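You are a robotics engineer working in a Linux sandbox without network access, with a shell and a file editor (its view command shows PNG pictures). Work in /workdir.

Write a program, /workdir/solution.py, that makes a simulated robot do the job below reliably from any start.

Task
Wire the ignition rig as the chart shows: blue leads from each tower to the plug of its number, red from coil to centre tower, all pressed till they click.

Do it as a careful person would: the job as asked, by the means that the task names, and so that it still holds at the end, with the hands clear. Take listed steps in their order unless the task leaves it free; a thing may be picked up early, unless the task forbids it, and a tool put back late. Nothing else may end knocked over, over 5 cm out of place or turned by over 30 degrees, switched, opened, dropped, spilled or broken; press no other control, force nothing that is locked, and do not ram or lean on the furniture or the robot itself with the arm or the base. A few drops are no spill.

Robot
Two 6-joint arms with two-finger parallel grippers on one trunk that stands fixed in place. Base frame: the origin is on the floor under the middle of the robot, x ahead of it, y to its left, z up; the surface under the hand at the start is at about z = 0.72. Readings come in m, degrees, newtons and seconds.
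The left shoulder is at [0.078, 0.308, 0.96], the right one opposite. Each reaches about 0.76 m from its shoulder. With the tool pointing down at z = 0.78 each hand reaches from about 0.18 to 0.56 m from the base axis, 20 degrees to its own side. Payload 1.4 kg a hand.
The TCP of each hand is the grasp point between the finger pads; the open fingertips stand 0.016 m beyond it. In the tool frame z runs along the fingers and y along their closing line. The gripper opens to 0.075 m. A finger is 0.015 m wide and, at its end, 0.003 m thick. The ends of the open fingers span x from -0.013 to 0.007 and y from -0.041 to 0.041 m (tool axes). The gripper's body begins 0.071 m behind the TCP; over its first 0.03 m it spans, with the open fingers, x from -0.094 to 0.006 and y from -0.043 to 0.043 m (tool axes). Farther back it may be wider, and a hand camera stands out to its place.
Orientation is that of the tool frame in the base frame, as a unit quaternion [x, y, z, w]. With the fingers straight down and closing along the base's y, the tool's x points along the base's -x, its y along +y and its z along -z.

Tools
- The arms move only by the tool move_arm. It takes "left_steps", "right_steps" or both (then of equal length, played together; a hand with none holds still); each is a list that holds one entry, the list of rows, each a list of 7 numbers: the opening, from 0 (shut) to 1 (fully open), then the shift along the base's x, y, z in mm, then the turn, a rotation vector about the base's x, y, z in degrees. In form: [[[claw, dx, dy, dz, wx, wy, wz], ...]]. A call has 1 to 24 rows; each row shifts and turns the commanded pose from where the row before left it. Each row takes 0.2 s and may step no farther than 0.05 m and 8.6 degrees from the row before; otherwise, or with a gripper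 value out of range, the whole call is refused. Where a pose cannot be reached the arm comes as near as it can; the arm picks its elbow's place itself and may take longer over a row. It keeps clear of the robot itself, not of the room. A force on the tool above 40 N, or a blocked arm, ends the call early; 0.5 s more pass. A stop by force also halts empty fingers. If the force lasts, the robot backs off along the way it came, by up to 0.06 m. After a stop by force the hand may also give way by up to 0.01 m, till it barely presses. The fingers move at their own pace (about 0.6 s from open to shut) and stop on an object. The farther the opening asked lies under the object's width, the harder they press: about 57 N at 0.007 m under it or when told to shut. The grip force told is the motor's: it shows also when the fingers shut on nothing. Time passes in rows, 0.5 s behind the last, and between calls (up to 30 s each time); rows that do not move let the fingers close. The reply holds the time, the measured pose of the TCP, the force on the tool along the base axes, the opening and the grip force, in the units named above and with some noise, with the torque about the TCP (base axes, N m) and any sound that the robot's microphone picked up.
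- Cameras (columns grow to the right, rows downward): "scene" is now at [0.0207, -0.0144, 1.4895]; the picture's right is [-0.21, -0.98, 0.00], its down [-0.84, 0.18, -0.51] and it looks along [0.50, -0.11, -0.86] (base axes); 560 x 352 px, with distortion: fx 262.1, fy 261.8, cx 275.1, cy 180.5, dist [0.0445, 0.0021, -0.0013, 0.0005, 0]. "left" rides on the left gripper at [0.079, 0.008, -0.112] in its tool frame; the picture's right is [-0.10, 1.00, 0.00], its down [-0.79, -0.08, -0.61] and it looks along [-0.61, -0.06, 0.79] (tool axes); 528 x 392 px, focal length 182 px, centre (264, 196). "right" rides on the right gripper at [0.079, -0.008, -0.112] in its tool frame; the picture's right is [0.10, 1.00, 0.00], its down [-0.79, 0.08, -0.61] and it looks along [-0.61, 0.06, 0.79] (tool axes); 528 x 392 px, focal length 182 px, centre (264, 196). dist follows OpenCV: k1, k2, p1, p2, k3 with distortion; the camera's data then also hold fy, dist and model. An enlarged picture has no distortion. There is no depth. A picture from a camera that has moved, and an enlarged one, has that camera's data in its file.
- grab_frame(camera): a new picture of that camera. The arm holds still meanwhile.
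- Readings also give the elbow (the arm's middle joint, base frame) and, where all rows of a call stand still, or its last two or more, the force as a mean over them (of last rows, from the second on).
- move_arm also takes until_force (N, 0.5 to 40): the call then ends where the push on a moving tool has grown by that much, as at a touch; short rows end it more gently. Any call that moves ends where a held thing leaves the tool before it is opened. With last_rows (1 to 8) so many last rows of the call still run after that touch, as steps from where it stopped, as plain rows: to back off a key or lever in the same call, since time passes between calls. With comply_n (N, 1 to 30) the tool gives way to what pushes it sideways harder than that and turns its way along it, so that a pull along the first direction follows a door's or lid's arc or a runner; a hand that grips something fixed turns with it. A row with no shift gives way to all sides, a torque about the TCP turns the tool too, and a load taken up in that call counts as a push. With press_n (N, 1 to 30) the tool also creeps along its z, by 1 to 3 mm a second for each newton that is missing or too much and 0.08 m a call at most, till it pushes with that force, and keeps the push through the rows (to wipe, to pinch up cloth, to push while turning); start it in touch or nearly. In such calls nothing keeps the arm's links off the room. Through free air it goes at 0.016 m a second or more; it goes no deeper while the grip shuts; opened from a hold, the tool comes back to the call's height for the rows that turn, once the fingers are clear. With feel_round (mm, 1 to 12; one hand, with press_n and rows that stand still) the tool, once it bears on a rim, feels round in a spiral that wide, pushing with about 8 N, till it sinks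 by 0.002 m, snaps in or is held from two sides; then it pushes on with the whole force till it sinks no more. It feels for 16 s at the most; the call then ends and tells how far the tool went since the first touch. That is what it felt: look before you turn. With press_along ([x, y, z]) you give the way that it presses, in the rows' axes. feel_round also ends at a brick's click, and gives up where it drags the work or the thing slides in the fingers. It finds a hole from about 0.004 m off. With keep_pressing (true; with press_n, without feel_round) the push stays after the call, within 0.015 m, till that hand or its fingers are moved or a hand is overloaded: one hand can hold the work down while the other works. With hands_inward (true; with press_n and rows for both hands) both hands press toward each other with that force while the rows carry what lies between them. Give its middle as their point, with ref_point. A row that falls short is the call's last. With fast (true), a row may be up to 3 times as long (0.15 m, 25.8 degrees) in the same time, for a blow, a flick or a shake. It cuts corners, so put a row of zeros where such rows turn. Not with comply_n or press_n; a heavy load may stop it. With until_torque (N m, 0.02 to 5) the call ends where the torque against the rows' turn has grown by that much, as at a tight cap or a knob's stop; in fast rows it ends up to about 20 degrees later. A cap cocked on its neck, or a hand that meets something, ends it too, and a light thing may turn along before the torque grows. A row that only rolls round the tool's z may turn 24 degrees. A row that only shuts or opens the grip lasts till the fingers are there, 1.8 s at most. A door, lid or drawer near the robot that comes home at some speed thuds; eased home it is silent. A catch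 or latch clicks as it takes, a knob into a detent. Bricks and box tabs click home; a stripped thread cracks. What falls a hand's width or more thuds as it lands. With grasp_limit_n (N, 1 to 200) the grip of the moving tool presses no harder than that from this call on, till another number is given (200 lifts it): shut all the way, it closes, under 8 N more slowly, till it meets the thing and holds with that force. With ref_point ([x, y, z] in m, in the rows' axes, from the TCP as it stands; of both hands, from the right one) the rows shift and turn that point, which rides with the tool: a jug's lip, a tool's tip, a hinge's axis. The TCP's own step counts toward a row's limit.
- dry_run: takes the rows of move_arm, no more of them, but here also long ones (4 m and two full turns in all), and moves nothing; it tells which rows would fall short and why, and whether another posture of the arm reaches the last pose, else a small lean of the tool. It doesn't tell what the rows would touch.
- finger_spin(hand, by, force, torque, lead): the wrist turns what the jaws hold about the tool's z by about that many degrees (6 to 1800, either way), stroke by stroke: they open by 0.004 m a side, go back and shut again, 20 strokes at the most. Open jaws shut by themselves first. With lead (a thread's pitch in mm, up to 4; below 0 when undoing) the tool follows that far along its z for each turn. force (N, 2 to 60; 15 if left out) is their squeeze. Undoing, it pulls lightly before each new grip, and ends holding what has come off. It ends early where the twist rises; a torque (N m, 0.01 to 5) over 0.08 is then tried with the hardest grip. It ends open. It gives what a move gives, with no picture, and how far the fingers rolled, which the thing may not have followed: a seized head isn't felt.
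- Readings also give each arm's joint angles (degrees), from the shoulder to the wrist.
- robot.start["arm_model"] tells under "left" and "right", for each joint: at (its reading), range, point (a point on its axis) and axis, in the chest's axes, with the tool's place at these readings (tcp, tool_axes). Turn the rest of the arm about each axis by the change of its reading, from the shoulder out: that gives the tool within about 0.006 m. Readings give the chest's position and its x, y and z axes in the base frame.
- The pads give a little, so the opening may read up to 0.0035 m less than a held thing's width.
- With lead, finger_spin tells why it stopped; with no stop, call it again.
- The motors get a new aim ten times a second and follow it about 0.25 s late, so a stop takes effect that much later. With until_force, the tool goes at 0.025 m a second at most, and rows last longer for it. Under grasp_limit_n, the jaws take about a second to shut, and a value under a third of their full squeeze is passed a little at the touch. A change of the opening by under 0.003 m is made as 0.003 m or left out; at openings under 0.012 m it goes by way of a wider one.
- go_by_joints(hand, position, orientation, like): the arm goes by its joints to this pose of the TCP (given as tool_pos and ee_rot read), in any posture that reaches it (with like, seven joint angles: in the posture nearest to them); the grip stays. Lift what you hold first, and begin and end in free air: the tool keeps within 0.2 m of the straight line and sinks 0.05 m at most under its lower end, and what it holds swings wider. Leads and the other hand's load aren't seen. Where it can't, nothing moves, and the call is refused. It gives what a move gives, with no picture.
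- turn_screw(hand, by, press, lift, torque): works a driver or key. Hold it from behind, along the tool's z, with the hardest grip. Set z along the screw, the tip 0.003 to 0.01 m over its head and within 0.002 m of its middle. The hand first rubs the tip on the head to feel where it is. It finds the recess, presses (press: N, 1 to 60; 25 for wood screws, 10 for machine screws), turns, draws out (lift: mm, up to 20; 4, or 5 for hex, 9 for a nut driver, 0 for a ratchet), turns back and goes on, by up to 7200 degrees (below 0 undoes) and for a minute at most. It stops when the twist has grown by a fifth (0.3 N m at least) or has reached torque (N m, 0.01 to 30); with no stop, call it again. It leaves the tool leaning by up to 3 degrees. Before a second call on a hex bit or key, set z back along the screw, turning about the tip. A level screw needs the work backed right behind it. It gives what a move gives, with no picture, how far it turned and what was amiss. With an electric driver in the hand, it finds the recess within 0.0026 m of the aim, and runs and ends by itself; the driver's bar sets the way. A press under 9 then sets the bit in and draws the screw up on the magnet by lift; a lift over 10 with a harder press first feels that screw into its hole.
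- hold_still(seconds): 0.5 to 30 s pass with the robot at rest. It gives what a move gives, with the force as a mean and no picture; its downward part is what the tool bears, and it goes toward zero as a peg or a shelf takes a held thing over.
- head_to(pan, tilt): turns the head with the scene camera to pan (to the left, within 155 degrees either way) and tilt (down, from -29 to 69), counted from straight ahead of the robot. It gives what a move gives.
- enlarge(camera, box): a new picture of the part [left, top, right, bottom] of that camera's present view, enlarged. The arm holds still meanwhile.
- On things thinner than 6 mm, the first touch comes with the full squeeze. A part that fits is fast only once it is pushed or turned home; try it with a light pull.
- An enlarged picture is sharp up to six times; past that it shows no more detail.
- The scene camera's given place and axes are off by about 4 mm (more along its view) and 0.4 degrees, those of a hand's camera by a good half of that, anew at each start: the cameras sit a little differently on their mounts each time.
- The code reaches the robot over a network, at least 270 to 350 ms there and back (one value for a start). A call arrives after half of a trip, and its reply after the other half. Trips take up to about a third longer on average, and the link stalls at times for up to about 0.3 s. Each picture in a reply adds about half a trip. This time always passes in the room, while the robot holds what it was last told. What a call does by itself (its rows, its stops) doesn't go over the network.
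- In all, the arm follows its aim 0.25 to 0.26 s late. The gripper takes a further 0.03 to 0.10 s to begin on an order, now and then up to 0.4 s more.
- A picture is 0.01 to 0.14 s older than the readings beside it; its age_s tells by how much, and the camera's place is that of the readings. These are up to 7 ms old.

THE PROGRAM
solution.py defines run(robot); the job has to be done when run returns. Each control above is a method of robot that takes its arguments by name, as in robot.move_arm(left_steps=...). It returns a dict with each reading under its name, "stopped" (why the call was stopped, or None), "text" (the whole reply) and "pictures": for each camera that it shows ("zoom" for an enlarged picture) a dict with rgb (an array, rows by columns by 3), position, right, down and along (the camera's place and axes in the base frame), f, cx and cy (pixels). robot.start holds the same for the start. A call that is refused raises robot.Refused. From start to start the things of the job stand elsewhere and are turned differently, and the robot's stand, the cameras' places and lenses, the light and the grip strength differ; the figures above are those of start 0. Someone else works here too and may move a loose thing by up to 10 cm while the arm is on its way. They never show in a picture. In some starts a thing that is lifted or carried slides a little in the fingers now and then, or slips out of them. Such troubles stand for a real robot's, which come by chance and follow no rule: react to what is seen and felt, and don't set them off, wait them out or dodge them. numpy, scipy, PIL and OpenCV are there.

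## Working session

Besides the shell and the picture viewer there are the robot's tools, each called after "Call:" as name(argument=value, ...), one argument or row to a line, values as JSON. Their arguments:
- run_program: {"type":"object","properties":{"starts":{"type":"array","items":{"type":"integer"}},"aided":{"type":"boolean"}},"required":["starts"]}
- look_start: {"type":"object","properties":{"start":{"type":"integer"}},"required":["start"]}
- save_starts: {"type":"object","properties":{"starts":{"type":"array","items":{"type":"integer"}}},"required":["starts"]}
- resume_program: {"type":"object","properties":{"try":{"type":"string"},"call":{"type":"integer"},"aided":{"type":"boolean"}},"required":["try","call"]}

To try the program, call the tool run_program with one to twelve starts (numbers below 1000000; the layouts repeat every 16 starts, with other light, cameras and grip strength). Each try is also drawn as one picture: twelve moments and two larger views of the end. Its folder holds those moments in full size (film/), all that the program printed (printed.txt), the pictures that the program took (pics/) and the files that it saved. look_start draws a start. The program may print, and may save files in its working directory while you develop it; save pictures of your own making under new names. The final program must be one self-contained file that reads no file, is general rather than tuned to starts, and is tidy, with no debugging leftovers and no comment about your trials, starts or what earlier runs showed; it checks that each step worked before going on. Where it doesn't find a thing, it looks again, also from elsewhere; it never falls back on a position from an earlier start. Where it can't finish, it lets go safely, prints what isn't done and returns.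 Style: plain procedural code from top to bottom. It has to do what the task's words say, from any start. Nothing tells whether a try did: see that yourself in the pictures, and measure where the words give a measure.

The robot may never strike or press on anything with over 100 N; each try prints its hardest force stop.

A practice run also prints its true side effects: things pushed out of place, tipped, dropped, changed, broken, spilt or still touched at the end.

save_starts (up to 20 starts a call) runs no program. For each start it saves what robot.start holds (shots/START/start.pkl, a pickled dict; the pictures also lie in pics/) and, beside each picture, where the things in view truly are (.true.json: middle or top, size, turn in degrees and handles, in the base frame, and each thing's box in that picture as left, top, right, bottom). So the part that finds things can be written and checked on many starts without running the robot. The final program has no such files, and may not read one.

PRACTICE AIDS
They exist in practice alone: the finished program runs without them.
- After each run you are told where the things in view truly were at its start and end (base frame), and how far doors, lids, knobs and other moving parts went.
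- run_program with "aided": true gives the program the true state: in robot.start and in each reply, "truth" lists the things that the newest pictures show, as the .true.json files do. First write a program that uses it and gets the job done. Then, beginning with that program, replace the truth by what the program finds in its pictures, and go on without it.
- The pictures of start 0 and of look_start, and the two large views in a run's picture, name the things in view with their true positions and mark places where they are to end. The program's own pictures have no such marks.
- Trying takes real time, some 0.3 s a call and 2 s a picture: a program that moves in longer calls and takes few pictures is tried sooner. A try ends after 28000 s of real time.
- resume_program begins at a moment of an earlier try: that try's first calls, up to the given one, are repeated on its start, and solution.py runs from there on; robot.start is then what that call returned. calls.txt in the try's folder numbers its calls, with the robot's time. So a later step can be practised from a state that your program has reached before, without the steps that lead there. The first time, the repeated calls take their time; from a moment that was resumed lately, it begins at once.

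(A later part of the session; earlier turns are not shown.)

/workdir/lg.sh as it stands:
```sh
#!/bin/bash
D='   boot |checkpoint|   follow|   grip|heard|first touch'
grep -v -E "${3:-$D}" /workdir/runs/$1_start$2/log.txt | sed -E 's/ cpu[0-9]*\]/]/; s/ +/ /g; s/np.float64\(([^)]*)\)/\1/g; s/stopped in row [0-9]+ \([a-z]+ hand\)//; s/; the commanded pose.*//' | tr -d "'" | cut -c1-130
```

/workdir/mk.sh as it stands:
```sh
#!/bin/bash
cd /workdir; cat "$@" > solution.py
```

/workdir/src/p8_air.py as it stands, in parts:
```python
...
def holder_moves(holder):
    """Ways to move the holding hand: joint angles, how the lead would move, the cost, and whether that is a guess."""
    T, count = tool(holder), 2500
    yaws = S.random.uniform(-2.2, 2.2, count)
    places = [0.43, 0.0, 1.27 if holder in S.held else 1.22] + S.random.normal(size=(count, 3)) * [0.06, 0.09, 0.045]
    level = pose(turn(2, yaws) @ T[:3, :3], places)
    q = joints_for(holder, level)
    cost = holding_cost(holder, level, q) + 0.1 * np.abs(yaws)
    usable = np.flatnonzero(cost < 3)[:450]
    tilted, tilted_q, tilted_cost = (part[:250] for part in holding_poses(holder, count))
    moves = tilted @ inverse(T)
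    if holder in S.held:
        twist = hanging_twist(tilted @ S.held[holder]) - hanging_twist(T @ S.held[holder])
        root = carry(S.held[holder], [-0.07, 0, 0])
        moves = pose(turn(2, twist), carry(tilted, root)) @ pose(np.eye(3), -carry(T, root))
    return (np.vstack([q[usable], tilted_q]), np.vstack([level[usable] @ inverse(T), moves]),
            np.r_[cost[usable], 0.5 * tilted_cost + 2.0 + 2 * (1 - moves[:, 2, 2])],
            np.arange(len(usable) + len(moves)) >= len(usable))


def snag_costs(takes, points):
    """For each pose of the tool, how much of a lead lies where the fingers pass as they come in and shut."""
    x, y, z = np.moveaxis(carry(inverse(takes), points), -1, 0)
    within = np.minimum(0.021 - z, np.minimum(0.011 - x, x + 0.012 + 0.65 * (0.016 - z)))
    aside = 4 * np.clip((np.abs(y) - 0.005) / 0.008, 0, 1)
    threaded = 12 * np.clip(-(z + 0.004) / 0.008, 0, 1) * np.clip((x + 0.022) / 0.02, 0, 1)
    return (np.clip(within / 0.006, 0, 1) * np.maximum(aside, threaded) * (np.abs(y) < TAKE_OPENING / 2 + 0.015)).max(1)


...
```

```bash
cd /workdir && cat src/p9_seat.py src/p9_wire.py
```

```text
# ---------------------------------------------------------------- pressing the boots in

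PIN_LENGTH = PIN_TIP[2] - BARREL_BASE
HOVER = 0.022


def slack(A, B):
    """How much farther apart two boots of a lead could be."""
    beyond = TAIL_END - [0.03, 0, 0]
    return CABLE_LENGTH - 0.1 - norm(carry(A, beyond) - carry(B, beyond))


def winding(T, toward):
    """By what angle a cable from the fingers toward a point misses the hand's body and the boot that they hold."""
    way = unit(((toward - T[..., :3, 3])[..., None, :] @ T[..., :3, :3])[..., 0, :])
    angles = np.radians(np.arange(50, 226, 12))
    return np.arccos((way[..., :1] * np.sin(angles) + way[..., 2:] * np.cos(angles)).max(-1).clip(-1, 1))


def carrying(plan):
    """The gaps that the held boots and their cable need on a way."""
    def gaps(q):
        tools = [forward(hand, q[hand]) for hand in S.held]
        boots = [T @ held for T, held in zip(tools, S.held.values())]
        both = boots + [S.plugged[name] for name in plan.names if name in S.plugged]
        return ([bench_distance(carry(B, PIN_TIP)) - 0.025 for B in boots] + [slack(*both)]
                + [0.02 * (winding(T, carry(B, TAIL_END - [0.03, 0, 0])) - 0.7) for T, B in zip(tools, both[::-1])])
    return gaps


def span():
    return norm(np.subtract(*[carry(tool(hand) @ held, TAIL_END) for hand, held in S.held.items()]))


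def stretch(plan):
    """Pull the lead straight between the hands, which takes its hooks out. Gives whether it came to its full length."""
    count, seating = 500, best_seating(plan)
    lines = unit(S.random.normal(0, 0.6, (count, 1, 3)) + [0, 1, 0] + 0.5 * unit(tool("left")[:3, 3] - tool("right")[:3, 3]))
    middles = [0.42, 0.0, 1.02] + S.random.normal(size=(count, 1, 3)) * [0.06, 0.08, 0.06]
    total, ends = 10 * off_table(middles[:, 0]), []
    for hand, s in SIDE.items():
        bent = S.random.normal(0, 0.17, (count, 40, 3))
        outward = unit(s * lines + bent)
        B = frame(np.cross(outward, S.random.normal(size=bent.shape)), outward, middles + s * lines * (CABLE_LENGTH / 2 - 0.007))
        T = B @ inverse(S.held[hand])
        q, later = joints_for(hand, T), joints_for(hand, over_socket(hand, seating.sockets[hand], seating.angles[hand], HOVER))
        room = np.minimum(joint_room(hand, q), joint_room(hand, joints_for(hand, shifted(T, 0.045 * s * lines))))
        cost = (norm(np.nan_to_num(q - joints(hand))) + 0.6 * (hand not in seating.anew) * norm(np.nan_to_num(q - later))
                + 4 * norm(outward - s * lines) ** 2 + 25 * np.maximum(0.2 - np.minimum(room, np.nan_to_num(q[..., 2]) - 0.35), 0)
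                + 40 * np.maximum(0.93 - T[..., 2, 3], 0))
        total = total + cost.min(1)
        ends.append(q[np.arange(count), cost.argmin(1)])
    start, ends, lines = np.array([joints(hand) for hand in SIDE]), np.nan_to_num(np.stack(ends, 1)), lines[:, 0]
    gap = np.min([arms_gap("left", ends[:, 0], 0.01, ends[:, 1], 0.01)] + [room_gaps(hand, ends[:, k], 0.01).min(1) for k, hand in enumerate(SIDE)], 0)
    total = total + 100 * np.maximum(0.05 - gap, 0)
    order = np.argsort(total)[:25]
    order = order[np.argsort([total[k] + 120 * way_lack([start, ends[k]], SIDE, carrying(plan)) for k in order])]
    for k in order[:3]:
        if travel(dict(zip(SIDE, ends[k])), 0.12, carrying(plan)):
            poses = {hand: forward(hand, q) for hand, q in zip(SIDE, ends[k])}
            say('stretch %.1f' % total[k], lines[k].round(1), round(span(), 3))
            for step in range(12):
                play({hand: [shifted(read_pose(hand), 0.005 * s * lines[k] * t) for t in (0.5, 1)] for hand, s in SIDE.items()})
                say('   span', round(span(), 4), [round(dot(F(h), lines[k]), 1) for h in SIDE])
                if dot(F('right') - F('left'), lines[k]) > 22: break
            keep('air', [look('scene', middles[k, 0] + np.outer([-1, 1], lines[k]) * 0.2, 0.04)])
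            length = span()
            for _ in range(2): glide(poses, 0.06)
            return length > CABLE_LENGTH - 0.03
    return True


def over_socket(hand, name, angle, height):
    """The tool's pose that has the pin's tip at a height over a socket."""
    return shifted(seated(name, angle), (PIN_LENGTH + height) * UP) @ inverse(S.held[hand])


def waiting_posture(hand, own, busy):
    """Where a hand can wait with its boot while the other works at the pose busy: cost and joint angles."""
    other, count = OTHER[hand], 4000
    shifts = S.random.normal(size=(count, 3)) * [0.07, 0.07, 0.04] + [0, 0.05 * SIDE[hand], 0.07]
    turns = S.random.normal(0, 0.3, (count, 3))
    T = pose(rotation(turns) @ own[:3, :3], own[:3, 3] + shifts)
    q = joints_for(hand, T)
    seated_boot = shifted(busy @ S.held[other], -(HOVER + PIN_LENGTH) * UP)
    cost = (3 * norm(shifts) + 0.5 * norm(turns) + 60 * np.maximum(0.015 - slack(T @ S.held[hand], seated_boot), 0)
            + 20 * np.maximum(0.12 - np.minimum(joint_room(hand, q), np.nan_to_num(q[:, 2]) - 0.35), 0)
            + 60 * np.maximum(0.05 - bench_distance(carry(T @ S.held[hand], PIN_TIP)), 0))
    index = np.argsort(cost)[:900]
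    index = index[cost[index] < 20]
    if not len(index):
        return np.inf, np.full(6, np.nan)
    q, cost = q[index], cost[index]
    gaps = [room_gaps(hand, q, 0.01).min(1), strand_gap(hand, q, 0.01) + 0.015]
    for way in (busy, shifted(busy, -(HOVER + PIN_LENGTH) * UP), backed(shifted(busy, -HOVER * UP), 0.04)):
        posture = joints_for(other, way)
        if not np.isnan(posture).any():
            gaps.append(arms_gap(hand, q, 0.01, posture, RELEASE_OPENING))
    gap = np.min(gaps, 0)
    cost = cost + 80 * np.maximum(0.04 - gap, 0) + 99 * (gap < 0.01)
    return cost.min(), q[cost.argmin()]


def push(hand, point, aim, upright, force):
    """Aim the soft joints so that a point of the tool pushes straight down with a force. Gives the new aim."""
    q = joints_for(hand, pose(upright, carry(read_pose(hand), point) - upright @ point))
    goal = forward(hand, q + force * yielding(hand, q, point))
    if np.isnan(goal).any():
        return aim
    rows = 2 + int(norm(rotvec(goal[:3, :3] @ aim[:3, :3].T)) / 0.05)
    stopped = play({hand: list(between(aim, goal, np.arange(1, rows + 1) / rows)) + [goal] * 2}, aim)
    return read_pose(hand) if stopped else goal


def push_to_click(hand, point, aim, forces):
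    """Push harder step by step, and ease off at the click. Gives whether it came."""
    clicks, start, upright = S.clicks, carry(read_pose(hand), point), read_pose(hand)[:3, :3]
    for force in forces:
        aim = push(hand, point, aim, upright, force)
        gone = carry(read_pose(hand), point) - start
        say('   push', force, (gone * 1000).round(1), F(hand).round())
        if S.clicks > clicks or S.last["stopped"] or norm(gone[:2]) > 0.006 + 0.0004 * force:
            break
    push(hand, point, aim, upright, 0)
    return S.clicks > clicks


def pull_out(hand):
    """Draw the held boot straight out of its socket. Gives whether it came."""
    aim, tip, force = read_pose(hand), carry(S.held[hand], PIN_TIP), 4
    upright, heights = aim[:3, :3], [carry(aim, tip)[2]]
    while len(heights) < 17 and heights[-1] < heights[0] + PIN_LENGTH + 0.004 and holds_boot(hand):
        aim = push(hand, tip, aim, upright, -force)
        heights.append(carry(read_pose(hand), tip)[2])
        say('   pull', force, round(1000 * (heights[-1] - heights[0]), 1), F(hand).round(), opening(hand))
        force = min(force + 4, 36) if heights[-1] < heights[-2] + 0.003 else max(force - 4, 6)
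    push(hand, tip, aim, upright, 0)
    return holds_boot(hand) and heights[-1] > heights[0] + PIN_LENGTH


def inched(hand, point, shifts):
    """Poses (as read) that shift a point of the tool by shoulder and elbow alone, as the soft wrist sticks in small moves."""
    now = read_pose(hand)
    q = np.tile(np.nan_to_num(joints_for(hand, now)), (len(shifts), 1))
    return forward(hand, reach_for(hand, q, carry(now, point) + shifts, point))


def inch(hand, point, shift):
    return play({hand: inched(hand, point, np.outer(eased(1 + int(norm(shift) / 0.005)), shift))})


def sight_pin(hand, colour, hole, reach, hidden=False):
    """Find the held pin's tip and a socket's hole in one picture of the hand's camera. Gives the hole or None."""
    B = tool(hand) @ S.held[hand]
    view = look(hand, np.vstack([hole, carry(B, np.array([PIN_TIP, TAIL_END, BOOT_TOP]))]), 0.017)
    if not hidden:
        found, shares, _ = fit_boot([view], colour, B, np.array([0.0008] * 3 + [0.03] * 3), np.array([0.001] * 3 + [0.04] * 3))
        way = unit(carry(B, PIN_TIP) - view.T[:3, 3])
        shift = (carry(found, PIN_TIP) - carry(B, PIN_TIP)) * (shares[0] > 0.35)
        B = shifted(B, shift - dot(shift, way) * way)
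        S.held[hand] = inverse(tool(hand)) @ B
    hole, score = find_hole(view, hole, reach, [B])
    keep('pin', view, B, hole)
    say('   pin', ((carry(B, PIN_TIP) - hole) * 1000).round(1), round(score, 2), *([] if hidden else [shares.round(2), (shift * 1000).round(1)]))
    return hole if score > 0.28 else None


def steer_in(hand, name, colour):
    """Lead the pin into a socket along the camera's line of sight, on which the range does not matter.

    Gives the aim that the arm is left with, or None if the pin is not in the hole.
    """
    hole, seen = socket_place(name), 0
    for step in range(14):
        found = sight_pin(hand, colour, hole, 0.006 if seen else 0.012)
        hole, seen = (hole, seen) if found is None else (found, seen + 1)
        point = carry(S.held[hand], PIN_TIP)
        offset = carry(tool(hand), point) - hole
        way = camera_now(hand)[:3, 3] - carry(tool(hand), point)
        way = way / way[2]
        miss = norm(offset - offset[2] * way)
        if step - seen > 3 or not holds_boot(hand):
            return None
        if found is not None and offset[2] < 0.0036 and miss < 0.0007 + 0.00006 * step:
            break
        height = max(offset[2] - 0.004, 0.002) if miss < 0.003 or offset[2] > 0.009 else max(offset[2], 0.004)
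        if inch(hand, point, height * UP + min(height, 0.008) * (way - UP) - offset):
            return None
    else:
        return None
    path = inched(hand, point, np.outer([0.25, 0.5, 0.75, 1, 1, 1], -offset - 0.0035 * way) - np.outer([0, 0, 0, 0, 0.0025, 0.005], UP))
    if play({hand: path}):
        return None
    found = sight_pin(hand, colour, hole, 0.005, hidden=True)
    offset = carry(tool(hand), point) - (hole if found is None else found)
    if found is not None:
        offset = offset - way * dot(offset[:2], way[:2]) / dot(way[:2], way[:2])
    say('   in', (offset * 1000).round(1), F(hand).round())
    return path[-1] if offset[2] < -0.004 and norm(offset[:2]) < (0.005 if found is None else 0.0025) else None


def press_home(hand, name, colour, B):
    """Press a boot that stands in its socket home with the shut fingertips. Gives whether it clicked."""
    leans, tilts = (a.ravel() for a in np.meshgrid(np.radians([-30, -15, 0, 15, 30]), np.radians([12, 20, 30])))
    R = seated(name, HEADINGS)[:, None, :3, :3] @ turn(0, leans) @ turn(1, -tilts)
    corners = np.broadcast_to(np.c_[0 * leans + 0.004, 0.0025 * np.sign(leans), 0 * leans + 0.016], R.shape[:-1])
    T = pose(R, carry(B, BOOT_TOP) - dot(R, corners[..., None, :]))
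    q = np.nan_to_num(joints_for(hand, T))
    gap = arms_gap(hand, q, 0.0, joints(OTHER[hand]), opening(OTHER[hand]))
    cost = pressing_costs(hand, T, corners, 0.0) + 5 * leans ** 2 + 0.5 * norm(q - joints(hand)) + 80 * np.maximum(0.035 - gap, 0)
    T, corner = T.reshape(-1, 4, 4)[cost.argmin()], corners.reshape(-1, 3)[cost.argmin()]
    S.claw[hand] = 0.0
    say('press', name, round(cost.min(), 1))
    if cost.min() > 50 or not travel({hand: joints_for(hand, shifted(T, 0.035 * UP))}, 0.1):
        return False
    glide({hand: shifted(T, 0.015 * UP)}, 0.05)
    for step in range(8):
        views = boot_views(hand, B, 0.016)
        spread = np.array([0.002 if step else 0.004] * 2 + [0.002, 0.06, 0.06, 0.15])
        B, shares, _ = fit_boot(views, colour, B, spread, spread)
        offset = carry(tool(hand), corner) - carry(B, BOOT_TOP)
        keep('hand', views, B); say('   top', shares.round(2), (offset * 1000).round(1))
        if offset[2] < 0.006 and norm(offset[:2]) < 0.0015:
            break
        inch(hand, corner, max(offset[2] - 0.005, 0.004) * UP - offset)
    path, clicked = inched(hand, corner, np.outer(eased(4), -offset - 0.004 * UP)), False
    if shares.max() > 0.25 and not play({hand: path}):
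        clicked = push_to_click(hand, corner, path[-1], (6, 11, 16, 20, 24, 28, 32, 35))
    glide({hand: shifted(T, 0.035 * UP)}, 0.06)
    return clicked


def insert(hand, name, angle, colour):
    """Put the held boot's pin into a socket and press till it clicks. Gives whether it did."""
    for _ in range(3):
        T = over_socket(hand, name, angle, HOVER)
        if glide({hand: T}, 0.05) or not holds_boot(hand):
            return False
        settle(hand, T, carry(S.held[hand], PIN_TIP), 0.005, 2)
        say('   hover', np.degrees(rotvec(tool(hand)[:3, :3] @ T[:3, :3].T)).round(1), F(hand).round())
        aim = steer_in(hand, name, colour)
        if aim is not None:
            break
        glide({hand: shifted(tool(hand), 0.02 * UP)}, 0.05)
        measure_grip(hand, colour, 0.002)
    else:
        return False
    tip = carry(S.held[hand], PIN_TIP)
    clicked = push_to_click(hand, tip, aim, (6, 10, 14, 18, 22))
    standing = np.clip(PIN_LENGTH + (carry(tool(hand), tip) - socket_place(name))[2], 0.003, 0.01)
    say('   eased', clicked, ((carry(tool(hand), tip) - socket_place(name)) * 1000).round(1), F(hand).round())
    let_go(hand, RELEASE_OPENING, 0.04)
    return clicked or any(press_home(hand, name, colour, shifted(seated(name, angle), standing * UP)) for _ in range(3))


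def seat_boot(plan):
    """Press in one of the held boots; the other hand, if it holds one too, waits nearby."""
    best = best_seating(plan)
    share, angles = best.sockets, best.angles
    if best.anew:
        say('regrip', best.anew)
        plan.failed[share[best.anew[0]]] *= 0.5
        let_go(best.anew[0], TAKE_OPENING, STAND_OFF)
        return
    hover = {hand: over_socket(hand, share[hand], angles[hand], HOVER) for hand in S.held}
    hand, goals = next(iter(S.held)), {}
    if len(S.held) == 2:
        waits = {hand: waiting_posture(hand, hover[hand], hover[OTHER[hand]]) for hand in SIDE}
        hand = max(SIDE, key=lambda hand: waits[hand][0])
        goals[OTHER[hand]] = waits[OTHER[hand]][1]
        say('waits', {h: round(w[0], 1) for h, w in waits.items()})
    name = share[hand]
    goals[hand] = joints_for(hand, shifted(hover[hand], 0.015 * UP))
    say('seat', hand, name, {h: np.degrees(t).round() for h, t in angles.items()}, 'cost %.1f' % best.cost, np.degrees(rotvec(S.held[hand][:3, :3].T)).round())
    if travel(goals, 0.12, carrying(plan)) and holds_boot(hand) and measure_grip(hand, plan.colour, 0.002):
        cost = heading_costs(plan)
        if cost[best.index] > cost.min() + 2 or hand in best_seating(plan).anew:
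            return
        if insert(hand, name, angles[hand], plan.colour):
            S.plugged[name] = seated(name, angles[hand])
            rest(hand)
            return
    say('seat failed')
    plan.failed[name] += 3 + 5 * (off_heading(angles[hand]) < 0.4)
    if hand not in S.held:
        rest(hand)


def unplug(name, colour):
    """Take a seated boot by its tail and draw it out again."""
    B = S.plugged.pop(name)
    k = off_heading(tail_heading(B)).argmin()
    costs = {hand: seating_costs(hand, name, GRIPS)[:, k] + S.random.uniform(0, 0.7, len(GRIPS)) for hand in SIDE}
    hand = min(SIDE, key=lambda hand: costs[hand].min())
    grip = GRIPS[costs[hand].argmin()]
    rest(OTHER[hand])
    S.claw[hand] = RELEASE_OPENING
    if travel({hand: joints_for(hand, backed(B @ grip, 0.04))}):
        for distance in (0.025, 0.012, 0.0):
            spread = np.array([0.003, 0.003, 0.002, 0.02, 0.02, 0.15])
            B, shares, _ = fit_boot(boot_views(hand, B, 0.018), colour, B, spread, spread)
            say('   seated', shares.round(2))
            glide({hand: backed(B @ grip, distance)}, 0.04)
            settle(hand, backed(B @ grip, distance), tolerance=0.0015)
        set_grip(hand, 0.0)
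        S.held[hand] = inverse(tool(hand)) @ B
        if holds_boot(hand) and pull_out(hand):
            measure_grip(hand, colour, 0.003)
            return
        let_go(hand, RELEASE_OPENING)
    S.plugged[name] = seated(name, tail_heading(B))


# ---------------------------------------------------------------- the job

JOBS = [(("tower %d" % n, "plug %d" % n), "blue") for n in (1, 2, 5, 6, 3, 4)] + [(("coil", "centre tower"), "red")]
TRIES = 30
PATCH = np.array([0.2, 0.15])


def colour_at(name):
    return "red" if name in ("coil", "centre tower") else "blue"


def patch_to_search(colour, searched):
    """The middle of the patch where the scene camera sees the most loose cable and the least has been searched."""
    rest(*SIDE)
    view = look("scene", carry(rig_pose(), [[x, y, TABLE_Z] for x in (-0.2, 0.35) for y in (-0.4, 0.45)]), 0.0)
    image = ridge(view, colour)
    for line in S.plugged_lines:
        explain([view], [image], line, 0.008)
    seen = at_height(view, crest_pixels(image, 2000), TABLE_Z + 0.01)
    seen = seen[bench_distance(seen) > -0.04]
    weight, seen = 1 + 3 * on_rig(seen) * (len(S.plugged) < 6), to_rig(seen)[:, :2]
    centres = np.array([(x, y) for x in np.arange(-0.04, 0.2, 0.03) for y in np.arange(-0.26, 0.29, 0.03)])
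    amount = np.exp(-(((seen - centres[:, None]) / (0.8 * PATCH)) ** 4).sum(-1)) @ weight + 30 * np.abs(centres[:, 1])
    for place in searched:
        amount = amount * (1 - 0.5 * np.exp(-(norm(centres - to_rig(place)[:2]) / 0.15) ** 2))
    return carry(rig_pose(), np.r_[centres[amount.argmax()], TABLE_Z + 0.005])


def fetch(colour):
    """Pick a loose lead up by its cable. Gives the hand that holds it, or None."""
    searched = []
    for _ in range(8):
        searched.append(patch_to_search(colour, searched))
        hand = pick_from(searched[-1], PATCH, colour)
        say('pick', to_rig(searched[-1]), hand)
        if hand:
            return hand
    return None


def inspect():
    """Look the rig over: strike off the sockets that are seen to be empty, and trace the plugged cables."""
    hand = max(SIDE, key=lambda hand: SIDE[hand] * rig_pose()[1, 3])
    rest(OTHER[hand])
    views = survey(hand, carry(rig_pose(), [0.02, 0.0, 0.79]), [0.2, 0.2])
    ridges = {colour: [ridge(view, colour) for view in views] for colour in ("blue", "red")}
    S.plugged_lines = []
    for name, B in list(S.plugged.items()):
        if max(find_hole(view, socket_place(name), 0.004)[1] for view in views) > 0.38:
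            say('EMPTY', name)
            del S.plugged[name]
            continue
        options = seated(name, tail_heading(B) + np.radians(np.arange(-45, 46, 5)))
        stubs = carry(options, TAIL_END - np.outer([0.002, 0.005, 0.008], [1, 0, 0]))
        B = S.plugged[name] = options[cable_score(views, ridges[colour_at(name)], stubs).mean(1).argmax()]
        S.plugged_lines.append(trace_from_boot(views, ridges[colour_at(name)], B))
    S.strands = np.vstack([np.zeros((0, 3))] + S.plugged_lines)
    keep('rig', views)
    say('inspect', [6 * len(l) - 6 for l in S.plugged_lines])


def wire(names, colour):
    """Put in one lead, starting afresh from whatever state a mishap leaves. Gives whether it is in."""
    plan, straight = make_plan(names, colour), False
    for _ in range(TRIES):
        for hand in [hand for hand in S.held if not holds_boot(hand)]:
            say('lost', hand, opening(hand))
            let_go(hand, TAKE_OPENING)
        home = [name for name in names if name in S.plugged]
        checkpoint(names=names)
        if len(home) == 2:
            return True
        straight = straight and len(home) + len(S.held) == 2
        if len(S.held) == 2 and not straight:
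            straight = stretch(plan)
            if not straight:
                free_hands()
        elif len(home) + len(S.held) == 2:
            seat_boot(plan)
        elif home:
            unplug(home[0], colour)
        else:
            holder = next(iter(S.held), None) or fetch(colour)
            if holder is None:
                break
            if tool(holder)[2, 3] < 1.15:
                rest(OTHER[holder])
                hoist(holder)
                present(holder, -S.held[holder][:3, 0] if holder in S.held else np.zeros(3))
            trouble = take_boot(holder, plan)
            say('take', trouble)
            if trouble == "lost":
                let_go(holder, TAKE_OPENING)
            elif trouble:
                lay_down(holder)
    return False


def set_up(robot):
    begin(robot)
    rest(*SIDE)
    if not find_rig():
        return False
    find_chart()
    choose_rests()
    calibrated = []
    for hand in SIDE:
        calibrated.append(calibrate_arm(hand) or calibrate_arm(hand))
        rest(hand)
    say('set up', calibrated, S.calibration[:4], np.round(S.chart, 3))
    return all(calibrated)


def open_jobs():
    return [(names, colour) for names, colour in JOBS if not all(name in S.plugged for name in names)]


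def free_hands():
    """Put down whatever the hands hold."""
    holders = list(S.held) or [hand for hand in SIDE if holds_cable(hand)]
    for hand in holders[1:]:
        let_go(hand, TAKE_OPENING)
    for hand in holders[:1]:
        if len(S.plugged) % 2:
            let_go(hand, TAKE_OPENING)
        else:
            lay_down(hand)


def wire_all():
    for _ in range(3):
        for names, colour in open_jobs():
            say('JOB', names)
            if not wire(names, colour):
                say('JOB FAILED')
                free_hands()
            inspect()


def run(robot):
    try:
        if set_up(robot):
            wire_all()
        else:
            print("The rig could not be found and measured.")
    except robot.Refused as refusal:
        print("The robot refused a call:", refusal)
        free_hands()
    rest(*SIDE)
    for names, colour in open_jobs():
        print("Not done: the %s lead from %s to %s." % (colour, *names))
```

```bash
cd /workdir && cat src/dev_tail.py src/e14.py lib.py; cat t41.py; ls; ls runs
```

```text
# ================= development only
import pickle, os, time, sys, glob
np.set_printoptions(precision=4, suppress=True, linewidth=200)
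_call = call
LIMIT = 1e9
class Enough(Exception): pass
DEV = SimpleNamespace(n=0, log=[], t0=time.process_time())
def call(name, **arguments):
    if S.last['time_s'] > LIMIT: say('TIME'); raise Enough()
    r = _call(name, **arguments); DEV.n += 1
    if r.get('stopped'): say('STOP', r['stopped'].split('hand)')[-1][:70])
    known = ('left', 'right', 'time_s', 'chest', 'head', 'stopped', 'text', 'pictures', 'truth')
    extra = {a: b for a, b in r.items() if not a.startswith(known + ('stops so',)) and 'times' not in a and a != 'taken'}
    if extra: say(str(extra)[:200])
    if r.get('stopped') and 'blocked' in r['stopped']: keep('blocked')
    return r
def say(*a):
    import re
    t = re.sub(r'np\.\w+\(([^)]*)\)', r'\1', ' '.join(str(x) for x in a)).replace("'", '')
    print('[%d %.0fs cpu%.0f]' % (DEV.n, S.last['time_s'], time.process_time() - DEV.t0), t, flush=True, file=open('log.txt', 'a'))
def checkpoint(tag='', **more):
    d = {k: v for k, v in vars(S).items() if k != 'robot'}; d['last'] = {a: b for a, b in S.last.items() if a != 'pictures'}
    pickle.dump((d, more), open('ck_%04d%s.pkl' % (DEV.n, tag), 'wb')); say('checkpoint', tag)
def restore(robot, path):
    d, more = pickle.load(open(glob.glob('/workdir/runs/' + path + '*.pkl')[0], 'rb')); vars(S).update(d); S.robot = robot
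    DEV.n = int(path.split('ck_')[1][:4])
    return more
def savelog(): pickle.dump(DEV.log, open('log.pkl', 'wb'))
def auto(robot):
    for f in sorted(glob.glob('/workdir/runs/*/ck_*.pkl'), reverse=True):
        d, more = pickle.load(open(f, 'rb'))
        if abs(d['last']['time_s'] - robot.start['time_s']) < 3 and all(np.allclose(d['last'][h + '_tool_pos'], robot.start[h + '_tool_pos'], atol=6e-4) for h in SIDE):
            S.pops = 0; vars(S).update(d); S.robot = robot; DEV.n = int(f.split('ck_')[1][:4]); print('restored', f)
            return more
    raise RuntimeError('no checkpoint')
def keep(tag, *things):
    def strip(x):
        if isinstance(x, (list, tuple)): return type(x)(strip(y) for y in x)
        if isinstance(x, SimpleNamespace): return SimpleNamespace(**{k: v for k, v in vars(x).items() if k != 'colours'})
        return x
    st = {k: v for k, v in vars(S).items() if k not in ('robot', 'scene', 'hand_view')}; st['last'] = {a: b for a, b in S.last.items() if a != 'pictures'}
    pickle.dump((strip(things), st), open('keep_%04d_%s.pkl' % (DEV.n, tag), 'wb'))
def F(h): return np.array(S.last.get(h + '_mean force', S.last[h + '_force']))
_run = run
def run(robot):
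    try:
        if robot.start['time_s'] > 1:
            more = auto(robot)
            if ONE: wire(more['names'], colour_at(more['names'][0]))
            else: wire_all()
            rest(*SIDE)
        else: _run(robot)
    except Enough: pass
    print('plugged', len(S.plugged), 'time', int(S.last['time_s']), 'calls', DEV.n)
ONE = False
ONE = True; LIMIT = 760
import pickle,glob,json,sys,time,os
for _f in sorted(glob.glob('/workdir/src/p[1-9]_*.py')): exec(compile(open(_f).read(),_f,'exec'))
np.set_printoptions(precision=4,suppress=True,linewidth=200)
def state(path):
    d,more=pickle.load(open(glob.glob('/workdir/runs/'+path+'*.pkl')[0],'rb')); vars(S).update(d); return more
def pic(f,cam):
    f=glob.glob('/workdir/runs/'+f+'*.png')[0]
    c=json.load(open(f[:-4]+'.json')); c['rgb']=cv2.imread(f)[...,::-1].copy(); return make_view(cam,c)
def draw_boot(view,T,k=2,half=0.04,size=400,im=None):
    pts,nr,sh=boot_outline(unit(T[:3,3]-view.T[:3,3])@T[:3,:3])
    c=project(view,T[:3,3]); k=size/(2*half*view.f/depth(view,T[:3,3]))
    M=np.array([[k,0,size/2-k*c[0]],[0,k,size/2-k*c[1]]])
    im=cv2.warpAffine(view.rgb,M,(size,size),flags=cv2.INTER_CUBIC)
    im=(255*(im/255.)**0.7).astype(np.uint8)
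    for p,cl in zip(project(view,carry(T,pts[sh])),OUTLINE_COLOUR[sh]):
        u=M@np.r_[p,1]; cv2.circle(im,(int(u[0]*8),int(u[1]*8)),9,[(0,255,0),(255,0,255),(255,255,0)][cl],-1,cv2.LINE_AA,3)
    return im
def sheet(ims,cols,out='/workdir/v/a.png',labels=None):
    h=max(i.shape[0] for i in ims); w=max(i.shape[1] for i in ims); rows=-(-len(ims)//cols)
    M=np.zeros((rows*h,cols*w,3),np.uint8)
    for n,i in enumerate(ims):
        i=i.copy()
        if labels: cv2.putText(i,str(labels[n]),(3,14),0,0.45,(255,255,0),1,cv2.LINE_AA)
        M[n//cols*h:n//cols*h+i.shape[0],n%cols*w:n%cols*w+i.shape[1]]=i
    cv2.imwrite(out,M[...,::-1])
PAL=[(255,255,0),(0,255,0),(255,0,255),(0,255,255),(255,128,0),(255,255,255),(128,255,128),(255,128,128),(0,0,0)]
def draw_lines(view,lines):
    im=view.rgb.copy()
    for n,l in enumerate(lines):
        u=project(view,l); cv2.polylines(im,[(u*8).astype(np.int32)],False,PAL[n%9],1,cv2.LINE_AA,3)
        for e in (0,-1): cv2.circle(im,tuple(u[e].astype(int)),3,PAL[n%9],1)
        cv2.putText(im,'%d'%(len(l)*6-6),tuple(u[len(u)//2].astype(int)+3),0,0.4,PAL[n%9],1,cv2.LINE_AA)
    return im
def F(h): return np.array(S.last[h+"_force"])
def kept(f):
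    things,st=pickle.load(open(f,'rb')); vars(S).update(st); return things
def keep(*a): pass
def say(*a): print(*a)
from lib import *
for f in sorted(glob.glob('runs/020_start*/keep*air.pkl')):
    V,holder,colour=kept(f)
    if len(V)<3: continue
    def views_of_lead(*a): return V
    g=scan_lead.__globals__; g['views_of_lead']=views_of_lead; g['say']=lambda *a:0
    boots,points,tangled=scan_lead(holder,colour)
    plan=make_plan(('tower 4','plug 4'),colour); gc=grip_costs(plan,OTHER[holder])
    t=choose_take(holder,boots,points,gc)
    print(f[9:26],holder,holder in S.held,len(boots),tangled,'cost %.1f'%t.cost,*([t.guessed,np.degrees([LEANS[t.index],TILTS[t.index]]).round(),'grip %.1f snag %.1f'%(gc[t.index],snag_costs(t.boot@GRIPS,points)[t.index]),'least snag',[round((snag_costs(B@GRIPS,points)+gc).min(),1) for B in boots]] if t.cost<99 else []))
ba0.py
ba1.pkl
ba1.py
ba2.pkl
ba2.py
ba3.py
ba4.py
col0.py
dev.py
lg.sh
lib.py
mk.sh
mont.py
ortho.py
pics
rig0.npy
runs
shots
solution.py
src
src_020
start0
t1.py
t10.py
t11.py
t12.py
t13.py
t14.py
t15.py
t16.py
t17.py
t18.py
t19.py
t2.py
t20.py
t21.py
t22.py
t23.py
t24.py
t25.py
t26.py
t27.py
t28.py
t29.py
t3.py
t30.py
t31.py
t32.py
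t33.py
t34.py
t35.py
t36.py
t37.py
t38.py
t39.py
t4.py
t40.py
t41.py
t5.py
t6.pkl
t6.py
t7.py
t8.py
t9.py
tip0.py
v
002_start8
003_start8
004_start8
005_start0
005_start13
005_start4
005_start6
006_start1
006_start10
006_start11
006_start12
006_start14
006_start15
006_start2
006_start3
006_start5
006_start7
006_start8
006_start9
007_start0
007_start1
007_start4
007_start7
008_start1
009_start1
010_start0
010_start1
010_start2
010_start3
010_start4
010_start5
010_start6
010_start7
011_start1
011_start3
011_start9
012_start0
012_start1
012_start3
012_start4
012_start6
012_start9
013_start1
014_start1
015_start1
016_start1
017_start1
018_start0
018_start1
018_start2
018_start3
018_start4
018_start5
018_start6
018_start7
019_start0
019_start1
019_start2
019_start3
019_start4
019_start7
020_start0
020_start1
020_start3
020_start4
020_start6
020_start8
021_start1
022_start8
```

```bash
cd /workdir && python3 - <<'E'
import re
p='src/p8_air.py'; s=open(p).read()
s=s.replace("aside = 4 * np.clip((np.abs(y) - 0.005)","aside = 7 * np.clip((np.abs(y) - 0.005)")
s=s.replace("0.5 * tilted_cost + 2.0 + 2 * (1 - moves[:, 2, 2])","0.5 * tilted_cost + 1.6 + 1.5 * (1 - moves[:, 2, 2])")
open(p,'w').write(s)
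E
echo "ONE = True; LIMIT = 760" > src/e14.py; ./mk.sh src/p[1-9]_*.py src/dev_tail.py src/e14.py; python3 -c "import solution"; grep -n checkpoint runs/020_start8/log.txt runs/020_start1/log.txt | head -20
```

```text
runs/020_start8/log.txt:3:[43 114s cpu1] checkpoint 
runs/020_start8/log.txt:24:[81 207s cpu13] checkpoint 
runs/020_start8/log.txt:92:[150 366s cpu42] checkpoint 
runs/020_start8/log.txt:122:[183 433s cpu51] checkpoint 
runs/020_start8/log.txt:141:[245 548s cpu52] checkpoint 
runs/020_start8/log.txt:160:[300 618s cpu53] checkpoint 
runs/020_start8/log.txt:164:[300 618s cpu54] checkpoint 
runs/020_start8/log.txt:211:[392 777s cpu56] checkpoint 
runs/020_start8/log.txt:291:[511 967s cpu57] checkpoint 
runs/020_start1/log.txt:3:[51 132s cpu2] checkpoint 
runs/020_start1/log.txt:39:[114 252s cpu17] checkpoint 
runs/020_start1/log.txt:59:[136 289s cpu24] checkpoint 
runs/020_start1/log.txt:73:[164 341s cpu25] checkpoint 
runs/020_start1/log.txt:85:[184 347s cpu25] checkpoint 
runs/020_start1/log.txt:110:[238 460s cpu26] checkpoint 
```

Call:
resume_program(
  try="020_start1",
  call=136,
)

```text
start 1: the program ran to its end; ended at 637 s after 314 calls; force stops 0; side effects: none; picture: runs/023_start1/film.png
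truly, at the start (base frame, m): blue ignition lead middle [0.426, 0.066, 0.738]; black boot middle [0.273, 0.055, 0.746], turned -90.0 degrees; black boot middle [0.579, 0.055, 0.746], turned 90.0 degrees; blue ignition lead middle [0.515, 0.145, 0.74]; black boot middle [0.364, 0.112, 0.728], turned -160.0 degrees; black boot middle [0.633, 0.112, 0.728], turned 65.0 degrees; blue ignition lead middle [0.483, 0.061, 0.731]; black boot middle [0.387, 0.044, 0.729], turned -121.0 degrees; black boot middle [0.53, 0.014, 0.73], turned 45.0 degrees; blue ignition lead middle [0.496, -0.284, 0.725]; black boot middle [0.353, -0.352, 0.728], turned 9.0 degrees; black boot middle [0.601, -0.253, 0.728], turned -84.0 degrees; blue ignition lead middle [0.427, -0.456, 0.734]; black boot middle [0.309, -0.43, 0.728], turned -61.0 degrees; blue ignition lead middle [0.395, -0.35, 0.729]; black boot middle [0.253, -0.434, 0.728], turned -49.0 degrees
truly, at the end (base frame, m): blue ignition lead middle [0.426, 0.066, 0.738]; black boot middle [0.273, 0.055, 0.746], turned -90.0 degrees; black boot middle [0.579, 0.055, 0.746], turned 90.0 degrees; blue ignition lead middle [0.472, -0.082, 0.822]; black boot middle [0.382, -0.175, 0.829], turned -98.0 degrees; black boot middle [0.454, -0.007, 0.792], turned -39.0 degrees; blue ignition lead middle [0.483, 0.061, 0.731]; black boot middle [0.386, 0.044, 0.729], turned -128.0 degrees; black boot middle [0.53, 0.014, 0.73], turned 45.0 degrees; blue ignition lead middle [0.496, -0.284, 0.725]; black boot middle [0.353, -0.352, 0.728], turned 9.0 degrees; black boot middle [0.601, -0.253, 0.728], turned -84.0 degrees; blue ignition lead middle [0.427, -0.456, 0.734]; black boot middle [0.309, -0.43, 0.728], turned -61.0 degrees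; black boot middle [0.503, -0.376, 0.727], turned -62.0 degrees; blue ignition lead middle [0.395, -0.35, 0.729]
restored /workdir/runs/020_start1/ck_0136.pkl
plugged 2 time 636 calls 450
```

```bash
cd /workdir; ./lg.sh 023 1 'checkpoint|   boot '
```

```text
[136 289s] way 76 0.0
[138 298s] stretch 6.7 [ 0.2 0.4 -0.9] 0.245
[139 300s] span 0.2539 [-2.3, 1.2]
[140 301s] span 0.2648 [-2.3, 3.8]
[141 302s] span 0.2743 [-2.5, 3.3]
[142 303s] span 0.2813 [-3.8, 3.5]
[143 305s] span 0.2902 [-4.0, 3.9]
[144 306s] span 0.295 [-4.8, 5.0]
[145 307s] span 0.298 [-5.3, 6.7]
[146 308s] span 0.3005 [-6.1, 5.8]
[147 310s] span 0.3024 [-8.2, 9.3]
[148 311s] span 0.3041 [-9.2, 10.6]
[149 312s] span 0.3057 [-10.9, 11.9]
[152 316s] waits {left: 0.4, right: 0.4}
[152 316s] seat left plug 4 {left: 0.0, right: -50.0} cost 2.7 [59. 10. 6.]
[157 324s] grip left [0.6 0.65 0.56] [-0.7 -0.6 0.3] [-0. 1. -2.]
[158 327s] hover [0.4 1.1 0.7] [-12. 2. 1.]
[159 327s] pin [-2.4 -3.1 21.8] 0.66 [0.62] [-1.3 0.6 0.7]
[161 329s] pin [-4.8 12.1 15.8] 0.62 [0.52] [1.5 0.1 0.1]
[163 331s] pin [-1.7 10.2 14.1] 0.62 [0.51] [-0.2 -0. 0.1]
[165 333s] pin [-0.3 9.7 11.2] 0.58 [0.47] [ 0.8 -0.2 -0.2]
[167 334s] pin [-3.3 9.7 7. ] 0.54 [0.61] [-1.1 0.4 -1. ]
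[169 336s] pin [-1. 2.9 2.9] 0.4 [0.58] [ 0.2 -0.7 1.2]
[171 339s] pin [-0.7 -3.3 -2.6] 0.39
[171 339s] in [-1.5 -0.5 -0.3] [-4. 5. 5.]
[175 341s] grip left [0.65 0.67 0.62] [ 0.6 0.6 -0.2] [-0. -1. -3.]
[176 344s] hover [-0.1 -0.1 0.3] [ 1. -1. -5.]
[177 344s] pin [-3.6 0.1 21.3] 0.66 [0.72] [-0.9 0.4 0.4]
[179 346s] pin [-0.3 9.9 20.2] 0.64 [0.61] [ 1.2 -0.2 -0.1]
[181 347s] pin [-3.1 10.6 17.3] 0.62 [0.6] [-0. 1.1 0.6]
[183 349s] pin [-2.5 10.3 14.7] 0.61 [0.6] [-0.1 0.2 -0.4]
[185 351s] pin [-2.3 9.9 11.4] 0.56 [0.63] [ 0.6 -0.7 0.4]
[187 352s] pin [-2.2 9.6 7.2] 0.52 [0.63] [-0.5 0.5 0.4]
[189 354s] pin [-0.4 4.5 3.4] 0.44 [0.62] [-0.4 0.3 0.2]
[191 357s] pin [-0.5 -2.3 -2.1] 0.44
[191 357s] in [-1. -0.3 -0.5] [0. 5. 8.]
[195 358s] grip left [0.65 0.64 0.61] [ 0. 0.6 -0.1] [1. 0. 0.]
[196 361s] hover [-0.9 0.2 -0.6] [12. -2. -4.]
[197 361s] pin [-3.3 -0.8 24.1] 0.67 [0.7] [-0.5 0.6 -0.3]
[199 363s] pin [ 1.2 10.4 22.9] 0.65 [0.47] [ 0.2 -0. 0.7]
[201 365s] pin [-1.8 11. 19.8] 0.65 [0.62] [-0.2 0.6 0.6]
[203 367s] pin [-2.3 11. 15.7] 0.62 [0.64] [-0.1 -0.6 -0.3]
[205 369s] pin [-3.8 9.7 13.1] 0.6 [0.64] [ 0.6 -0.1 -0.3]
[207 370s] pin [-4.3 9.4 8.1] 0.52 [0.63] [-0.4 0.4 0.1]
[209 372s] pin [1.1 3.6 4.1] 0.45 [0.62] [ 0.5 -0.2 0.3]
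[211 374s] pin [-0.3 2.8 2.5] 0.43 [0.61] [ 0.5 -0.2 -0.2]
[213 377s] pin [ 0.9 -1.9 -1.8] 0.48
[213 377s] in [ 0.4 0.1 -0.2] [-9. 8. 8.]
[217 378s] grip left [0.58 0.61 0.64] [1.3 0.3 0.3] [1. 0. 0.]
[217 378s] seat failed
[217 378s] waits {left: 0.3, right: 0.4}
[217 378s] seat right tower 4 {left: 30.0, right: -30.0} cost 5.7 [ -2. -11. 2.]
[220 383s] grip right [0.52 0.37] [ 0.7 -0.3 -2.9] [-3. -0. -0.]
[221 386s] hover [ 0.4 -0.5 0.1] [-1. -0. 3.]
[222 386s] pin [ 2.5 -2.8 24.5] 0.68 [0.54] [-0.6 -0.1 0.7]
[224 387s] pin [-2.9 1.6 19.1] 0.67 [0.54] [-0.3 1.1 -0.1]
[226 389s] pin [-4.8 2.7 14.2] 0.63 [0.52] [-0.6 0.1 0.5]
[228 391s] pin [-5.1 2.3 10.8] 0.59 [0.54] [0.9 0.2 0.9]
[230 392s] pin [-4.3 3. 6.3] 0.51 [0.54] [-1. 0.3 0.2]
[232 394s] pin [-2.8 0.5 1.6] 0.43 [0.52] [ 0. -0.6 0.4]
[234 396s] pin [0.2 0.2 2.3] 0.58 [0.43] [0.2 0.4 0.3]
[236 397s] pin [-0.1 -0.3 2.2] 0.55 [0.43] [-0.7 -0.3 0.4]
[238 399s] pin [3.6 1.2 3.1] 0.56 [0.37] [ 1.7 0.1 -0.1]
[240 401s] pin [-5.9 0.6 1.8] 0.3 [0.55] [-1.8 0.6 0.1]
[242 402s] pin [-3.9 1.1 3.5] 0.43 [0.52] [-0.3 -0.5 0.3]
[244 404s] pin [-2.3 1.3 3.3] 0.56 [0.47] [0.4 0.2 0.5]
[246 407s] pin [ 2.6 -0.7 -4. ] 0.57
[246 407s] in [0.4 0.6 0.3] [-5. -0. 9.]
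[250 409s] grip right [0.53 0.28 0.66] [ 0.5 -0.4 0.7] [ 1. -1. 0.]
[252 412s] hover [-0.6 0.3 -0.2] [ 2. 1. -2.]
[253 412s] pin [ 0.2 -2.2 23. ] 0.68 [0.54] [0.7 1.2 0.3]
[255 414s] pin [-1.4 1. 20.7] 0.68 [0.55] [-0.1 -0.8 -0.1]
[257 416s] pin [-4.6 2.5 16.5] 0.64 [0.55] [-0.8 0.5 -0.2]
[259 418s] pin [-3.8 2.4 12.7] 0.61 [0.54] [0.9 0.1 0.4]
[261 419s] pin [-5.2 2.5 9.5] 0.57 [0.61] [-0.6 0.2 0.9]
[263 421s] pin [-3.6 2.8 4.8] 0.49 [0.52] [-0.2 0.1 0.4]
[265 423s] pin [2. 2.3 1.9] 0.59 [0.42] [1.7 0.5 0.6]
[267 424s] pin [-2.6 0.4 1.5] 0.43 [0.5] [-1.3 -0.7 -0.8]
[269 426s] pin [-1.1 0.2 2.6] 0.57 [0.44] [ 0. -0.5 0.1]
[271 428s] pin [ 0.3 -0.9 -6.2] 0.39
[271 428s] in [-0.3 -0.5 -4.9] [-5. -1. 2.]
[272 431s] push 6 [ 0.3 -0.8 -0.7] [-2. -0. 4.]
[273 432s] push 10 [ 0.4 -1.2 -2.2] [-2. 0. 8.]
[274 434s] push 14 [ 0.5 -1.3 -6.1] [-4. -0. 8.]
[275 436s] push 18 [ 0.2 -1.3 -7.3] [ 2. 2. 19.]
[276 437s] push 22 [ 0.4 -1.7 -8.1] [-2. 0. 24.]
[277 439s] eased False [ -0.5 0.3 -12.5] [-2. -1. 4.]
[279 442s] press tower 4 0.2
[283 445s] top [0.42 0.4 ] [-0.5 -1.5 17.8]
[287 447s] top [0.34 0.24 0.35] [ 3. -1.3 11.3]
[291 450s] top [0.29 0.22 0.38] [ 1.8 -0.5 7.2]
[295 453s] top [0.3 0.28 0.33] [0.8 0.1 5.2]
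[297 458s] push 6 [-0.1 0.2 0. ] [-0. -1. 15.]
[298 459s] push 11 [-0.4 0.1 -0.4] [-0. -2. 18.]
[299 461s] {heard: snap}
[299 461s] push 16 [-0.5 -0.7 -4.1] [ 0. 0. 17.]
[302 468s] seat left plug 4 {left: 30.0, right: -30.0} cost 5.6 [56. 10. 10.]
[305 472s] grip left [0.65 0.65] [ 0.2 -1.2 1.4] [12. -1. 3.]
[307 476s] hover [-0.4 0.7 -0.3] [-5. 1. 2.]
[308 476s] pin [-3.4 -0.1 21. ] 0.68 [0.64] [ 1.1 0.3 -0. ]
[310 478s] pin [-2.7 3.4 18.3] 0.68 [0.68] [ 0.3 -0.4 -0.5]
[312 480s] pin [-5.7 4.9 14.1] 0.6 [0.65] [ 0.2 -1.1 -0. ]
[314 482s] pin [-7.6 5.9 8.6] 0.5 [0.63] [-0.1 0.3 -0.6]
[316 483s] pin [-2.3 3.6 4.7] 0.58 [0.66] [0.8 0.1 0.2]
[318 485s] pin [-1.3 1.4 2. ] 0.55 [0.64] [-0.2 -0.3 -0.4]
[320 488s] pin [ 1.7 -1.1 -3.4] 0.55
[320 488s] in [ 0.1 0.2 -0.9] [-8. 6. 8.]
[323 489s] grip left [0.71 0.7 ] [ 0.3 -0.7 0. ] [ 0. -0. 0.]
[324 492s] hover [ 0.5 1. -0.1] [ 7. -2. -3.]
[325 492s] pin [-6.4 1.3 22.5] 0.69 [0.66] [-0.1 0.5 -0.4]
[327 493s] pin [-1.8 1.9 22.4] 0.69 [0.66] [-0.1 -0.1 -0.2]
[329 495s] pin [-4.7 4.3 18.9] 0.69 [0.65] [-0.3 -0.3 0.1]
[331 497s] pin [-5.2 4.5 13.9] 0.62 [0.67] [ 1. -0.3 -0. ]
[333 498s] pin [-4.1 4.3 10.5] 0.61 [0.66] [-0.6 0.1 -0.4]
[335 500s] pin [-4.5 4.5 6.4] 0.58 [0.66] [ 0.4 -0.3 0.1]
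[337 502s] pin [-1.6 2.3 2.7] 0.54 [0.66] [ 0.2 0.1 -0.4]
[339 504s] pin [ 1.9 -1.9 -3.5] 0.55
[339 504s] in [-0.1 -0.1 -0.1] [-8. 5. 6.]
[342 506s] grip left [0.72 0.67] [-0.3 0.6 0.9] [0. 0. 1.]
[344 510s] hover [ 0.7 0.3 -0.4] [-1. 2. -3.]
[345 510s] pin [-1.5 0.4 22.7] 0.69 [0.68] [ 0.6 -1.8 1.5]
[347 512s] pin [-5.5 2.8 18.1] 0.68 [0.7] [ 0.1 0.7 -1.3]
[349 513s] pin [-4.4 3.2 16.6] 0.68 [0.7] [-0.3 -0.4 -0. ]
[351 515s] pin [-4.2 3.4 13.2] 0.62 [0.69] [1. 0.2 0.1]
[353 516s] pin [-3.7 3.4 10.1] 0.61 [0.69] [-0.8 0.1 -0.5]
[355 518s] pin [-5.8 4.6 3.6] 0.46 [0.63] [-0.4 0.6 -0.2]
[357 520s] pin [-2.8 3.3 4.1] 0.57 [0.66] [-0.4 -0.1 0.4]
[359 521s] pin [-0.5 2.1 2.6] 0.55 [0.69] [ 0.6 -0.1 0.3]
[361 523s] pin [-0.2 0.4 2.6] 0.56 [0.66] [-0.4 -0.4 0.5]
[363 524s] pin [-0.1 0.7 2.4] 0.57 [0.7] [-0.5 0.5 -0.6]
[365 526s] pin [0.4 0.2 1.7] 0.56 [0.72] [-0.2 -0. 0.6]
[367 528s] pin [-3.6 2.2 -0.2] 0.36 [0.67] [ 0.1 -0.1 -0. ]
[369 530s] pin [-3.6 2.1 2.3] 0.43 [0.71] [ 0.5 -0. 0.5]
[371 531s] pin [-0.6 0.5 4.4] 0.58 [0.71] [ 0. 0.5 -0.3]
[375 534s] grip left [0.71 0.66] [0.6 0.6 0.5] [-0. 0. 1.]
[375 534s] seat failed
[375 534s] seat left plug 4 {left: 60.0, right: -30.0} cost 9.4 [45. 10. 4.]
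[378 541s] grip left [0.68 0.65] [-1.2 -0.8 -1.1] [1. 1. 1.]
[379 543s] hover [0.1 0.3 0.1] [1. 1. 3.]
[380 543s] pin [-0.4 -2.9 22.2] 0.71 [0.7] [ 1.3 -1.2 0.5]
[382 545s] pin [-6.9 1. 15.3] 0.66 [0.7] [-1. 0.6 -1.3]
[384 547s] pin [-5.2 -0.2 13.8] 0.67 [0.71] [ 0.2 -1.5 0.2]
[386 548s] pin [-6.2 0.2 11.5] 0.63 [0.71] [-0.1 1.6 -0.9]
[388 550s] pin [-8. 1.2 5.2] 0.5 [0.67] [-0.1 0. -0.1]
[390 552s] pin [-3.2 -1.3 7.3] 0.63 [0.69] [ 0.1 -0.1 -0.1]
[392 553s] pin [-6.7 0.8 4.6] 0.5 [0.68] [-0.1 0.3 -0. ]
[394 555s] pin [-2.1 1. 2.4] 0.56 [0.68] [-0.3 -0.3 -0.1]
[396 558s] pin [ 1.6 -0. -6. ] 0.4
[396 558s] in [ 0. 0. -4.1] [-10. 7. 10.]
[397 560s] push 6 [-0.2 2.6 -1.9] [-1. 1. 8.]
[398 562s] push 10 [-0.8 4.9 -4.8] [-2. -2. 11.]
[399 564s] push 14 [-1.7 6.4 -9.8] [-0. -6. 12.]
[400 566s] push 18 [ -5.1 8.3 -14.8] [-4. 0. 22.]
[401 567s] push 22 [ -6.6 9.9 -19.2] [ 0. -4. 22.]
[402 570s] eased False [ 2.3 2.4 -12.7] [-6. 3. 9.]
[404 573s] press plug 4 0.9
[407 579s] top [0.59] [-3.7 4.6 12.8]
[409 581s] top [0.76] [3.2 1.8 6.1]
[411 583s] top [0.75] [ 2. -1.2 4.5]
[413 584s] top [0.7] [ 1.7 -0.8 3.3]
[415 586s] top [0.75] [1.6 0.2 1.5]
[417 587s] top [0.74] [-0.1 -0.1 1.3]
[419 591s] push 6 [-4. 2.2 -2.5] [ 5. -4. 3.]
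[420 593s] push 11 [-5.8 3.2 -4.2] [ 5. -4. 8.]
[421 594s] push 16 [-7.3 4.3 -6. ] [ 4. -2. 14.]
[422 596s] push 20 [-8.1 5.1 -7.2] [ 2. 0. 18.]
[423 598s] push 24 [-9.8 7.3 -9.7] [ 2. -1. 22.]
[424 599s] push 28 [-11.3 8. -12.3] [ 3. -1. 25.]
[425 601s] push 32 [-12.9 9.1 -16.2] [ 4. -2. 28.]
[426 603s] push 35 [-13.4 9.9 -18. ] [ 4. -3. 37.]
[428 607s] press plug 4 0.2
[431 610s] top [0.53] [-3.6 1.2 17.4]
[433 611s] top [0.57] [ 1.1 -0.6 10. ]
[435 613s] top [0.56] [ 2. -0.7 5.6]
[437 614s] top [0.56] [ 2.5 -0.4 5.2]
[439 616s] top [0.58] [ 1.8 -0.2 3.2]
[441 618s] top [0.59] [0.9 1. 2.3]
[443 622s] push 6 [-0.5 -0. -0.5] [ 4. -3. 10.]
[444 623s] push 11 [-1.7 0.2 -1.8] [-1. 2. 13.]
[445 625s] push 16 [-3.2 2.2 -3.6] [ 0. 0. 20.]
[446 626s] push 20 [-5.1 4.3 -7. ] [-1. 1. 22.]
[447 628s] {heard: snap}
[447 628s] push 24 [ -6.8 4.8 -11.5] [ 2. -1. 25.]
```

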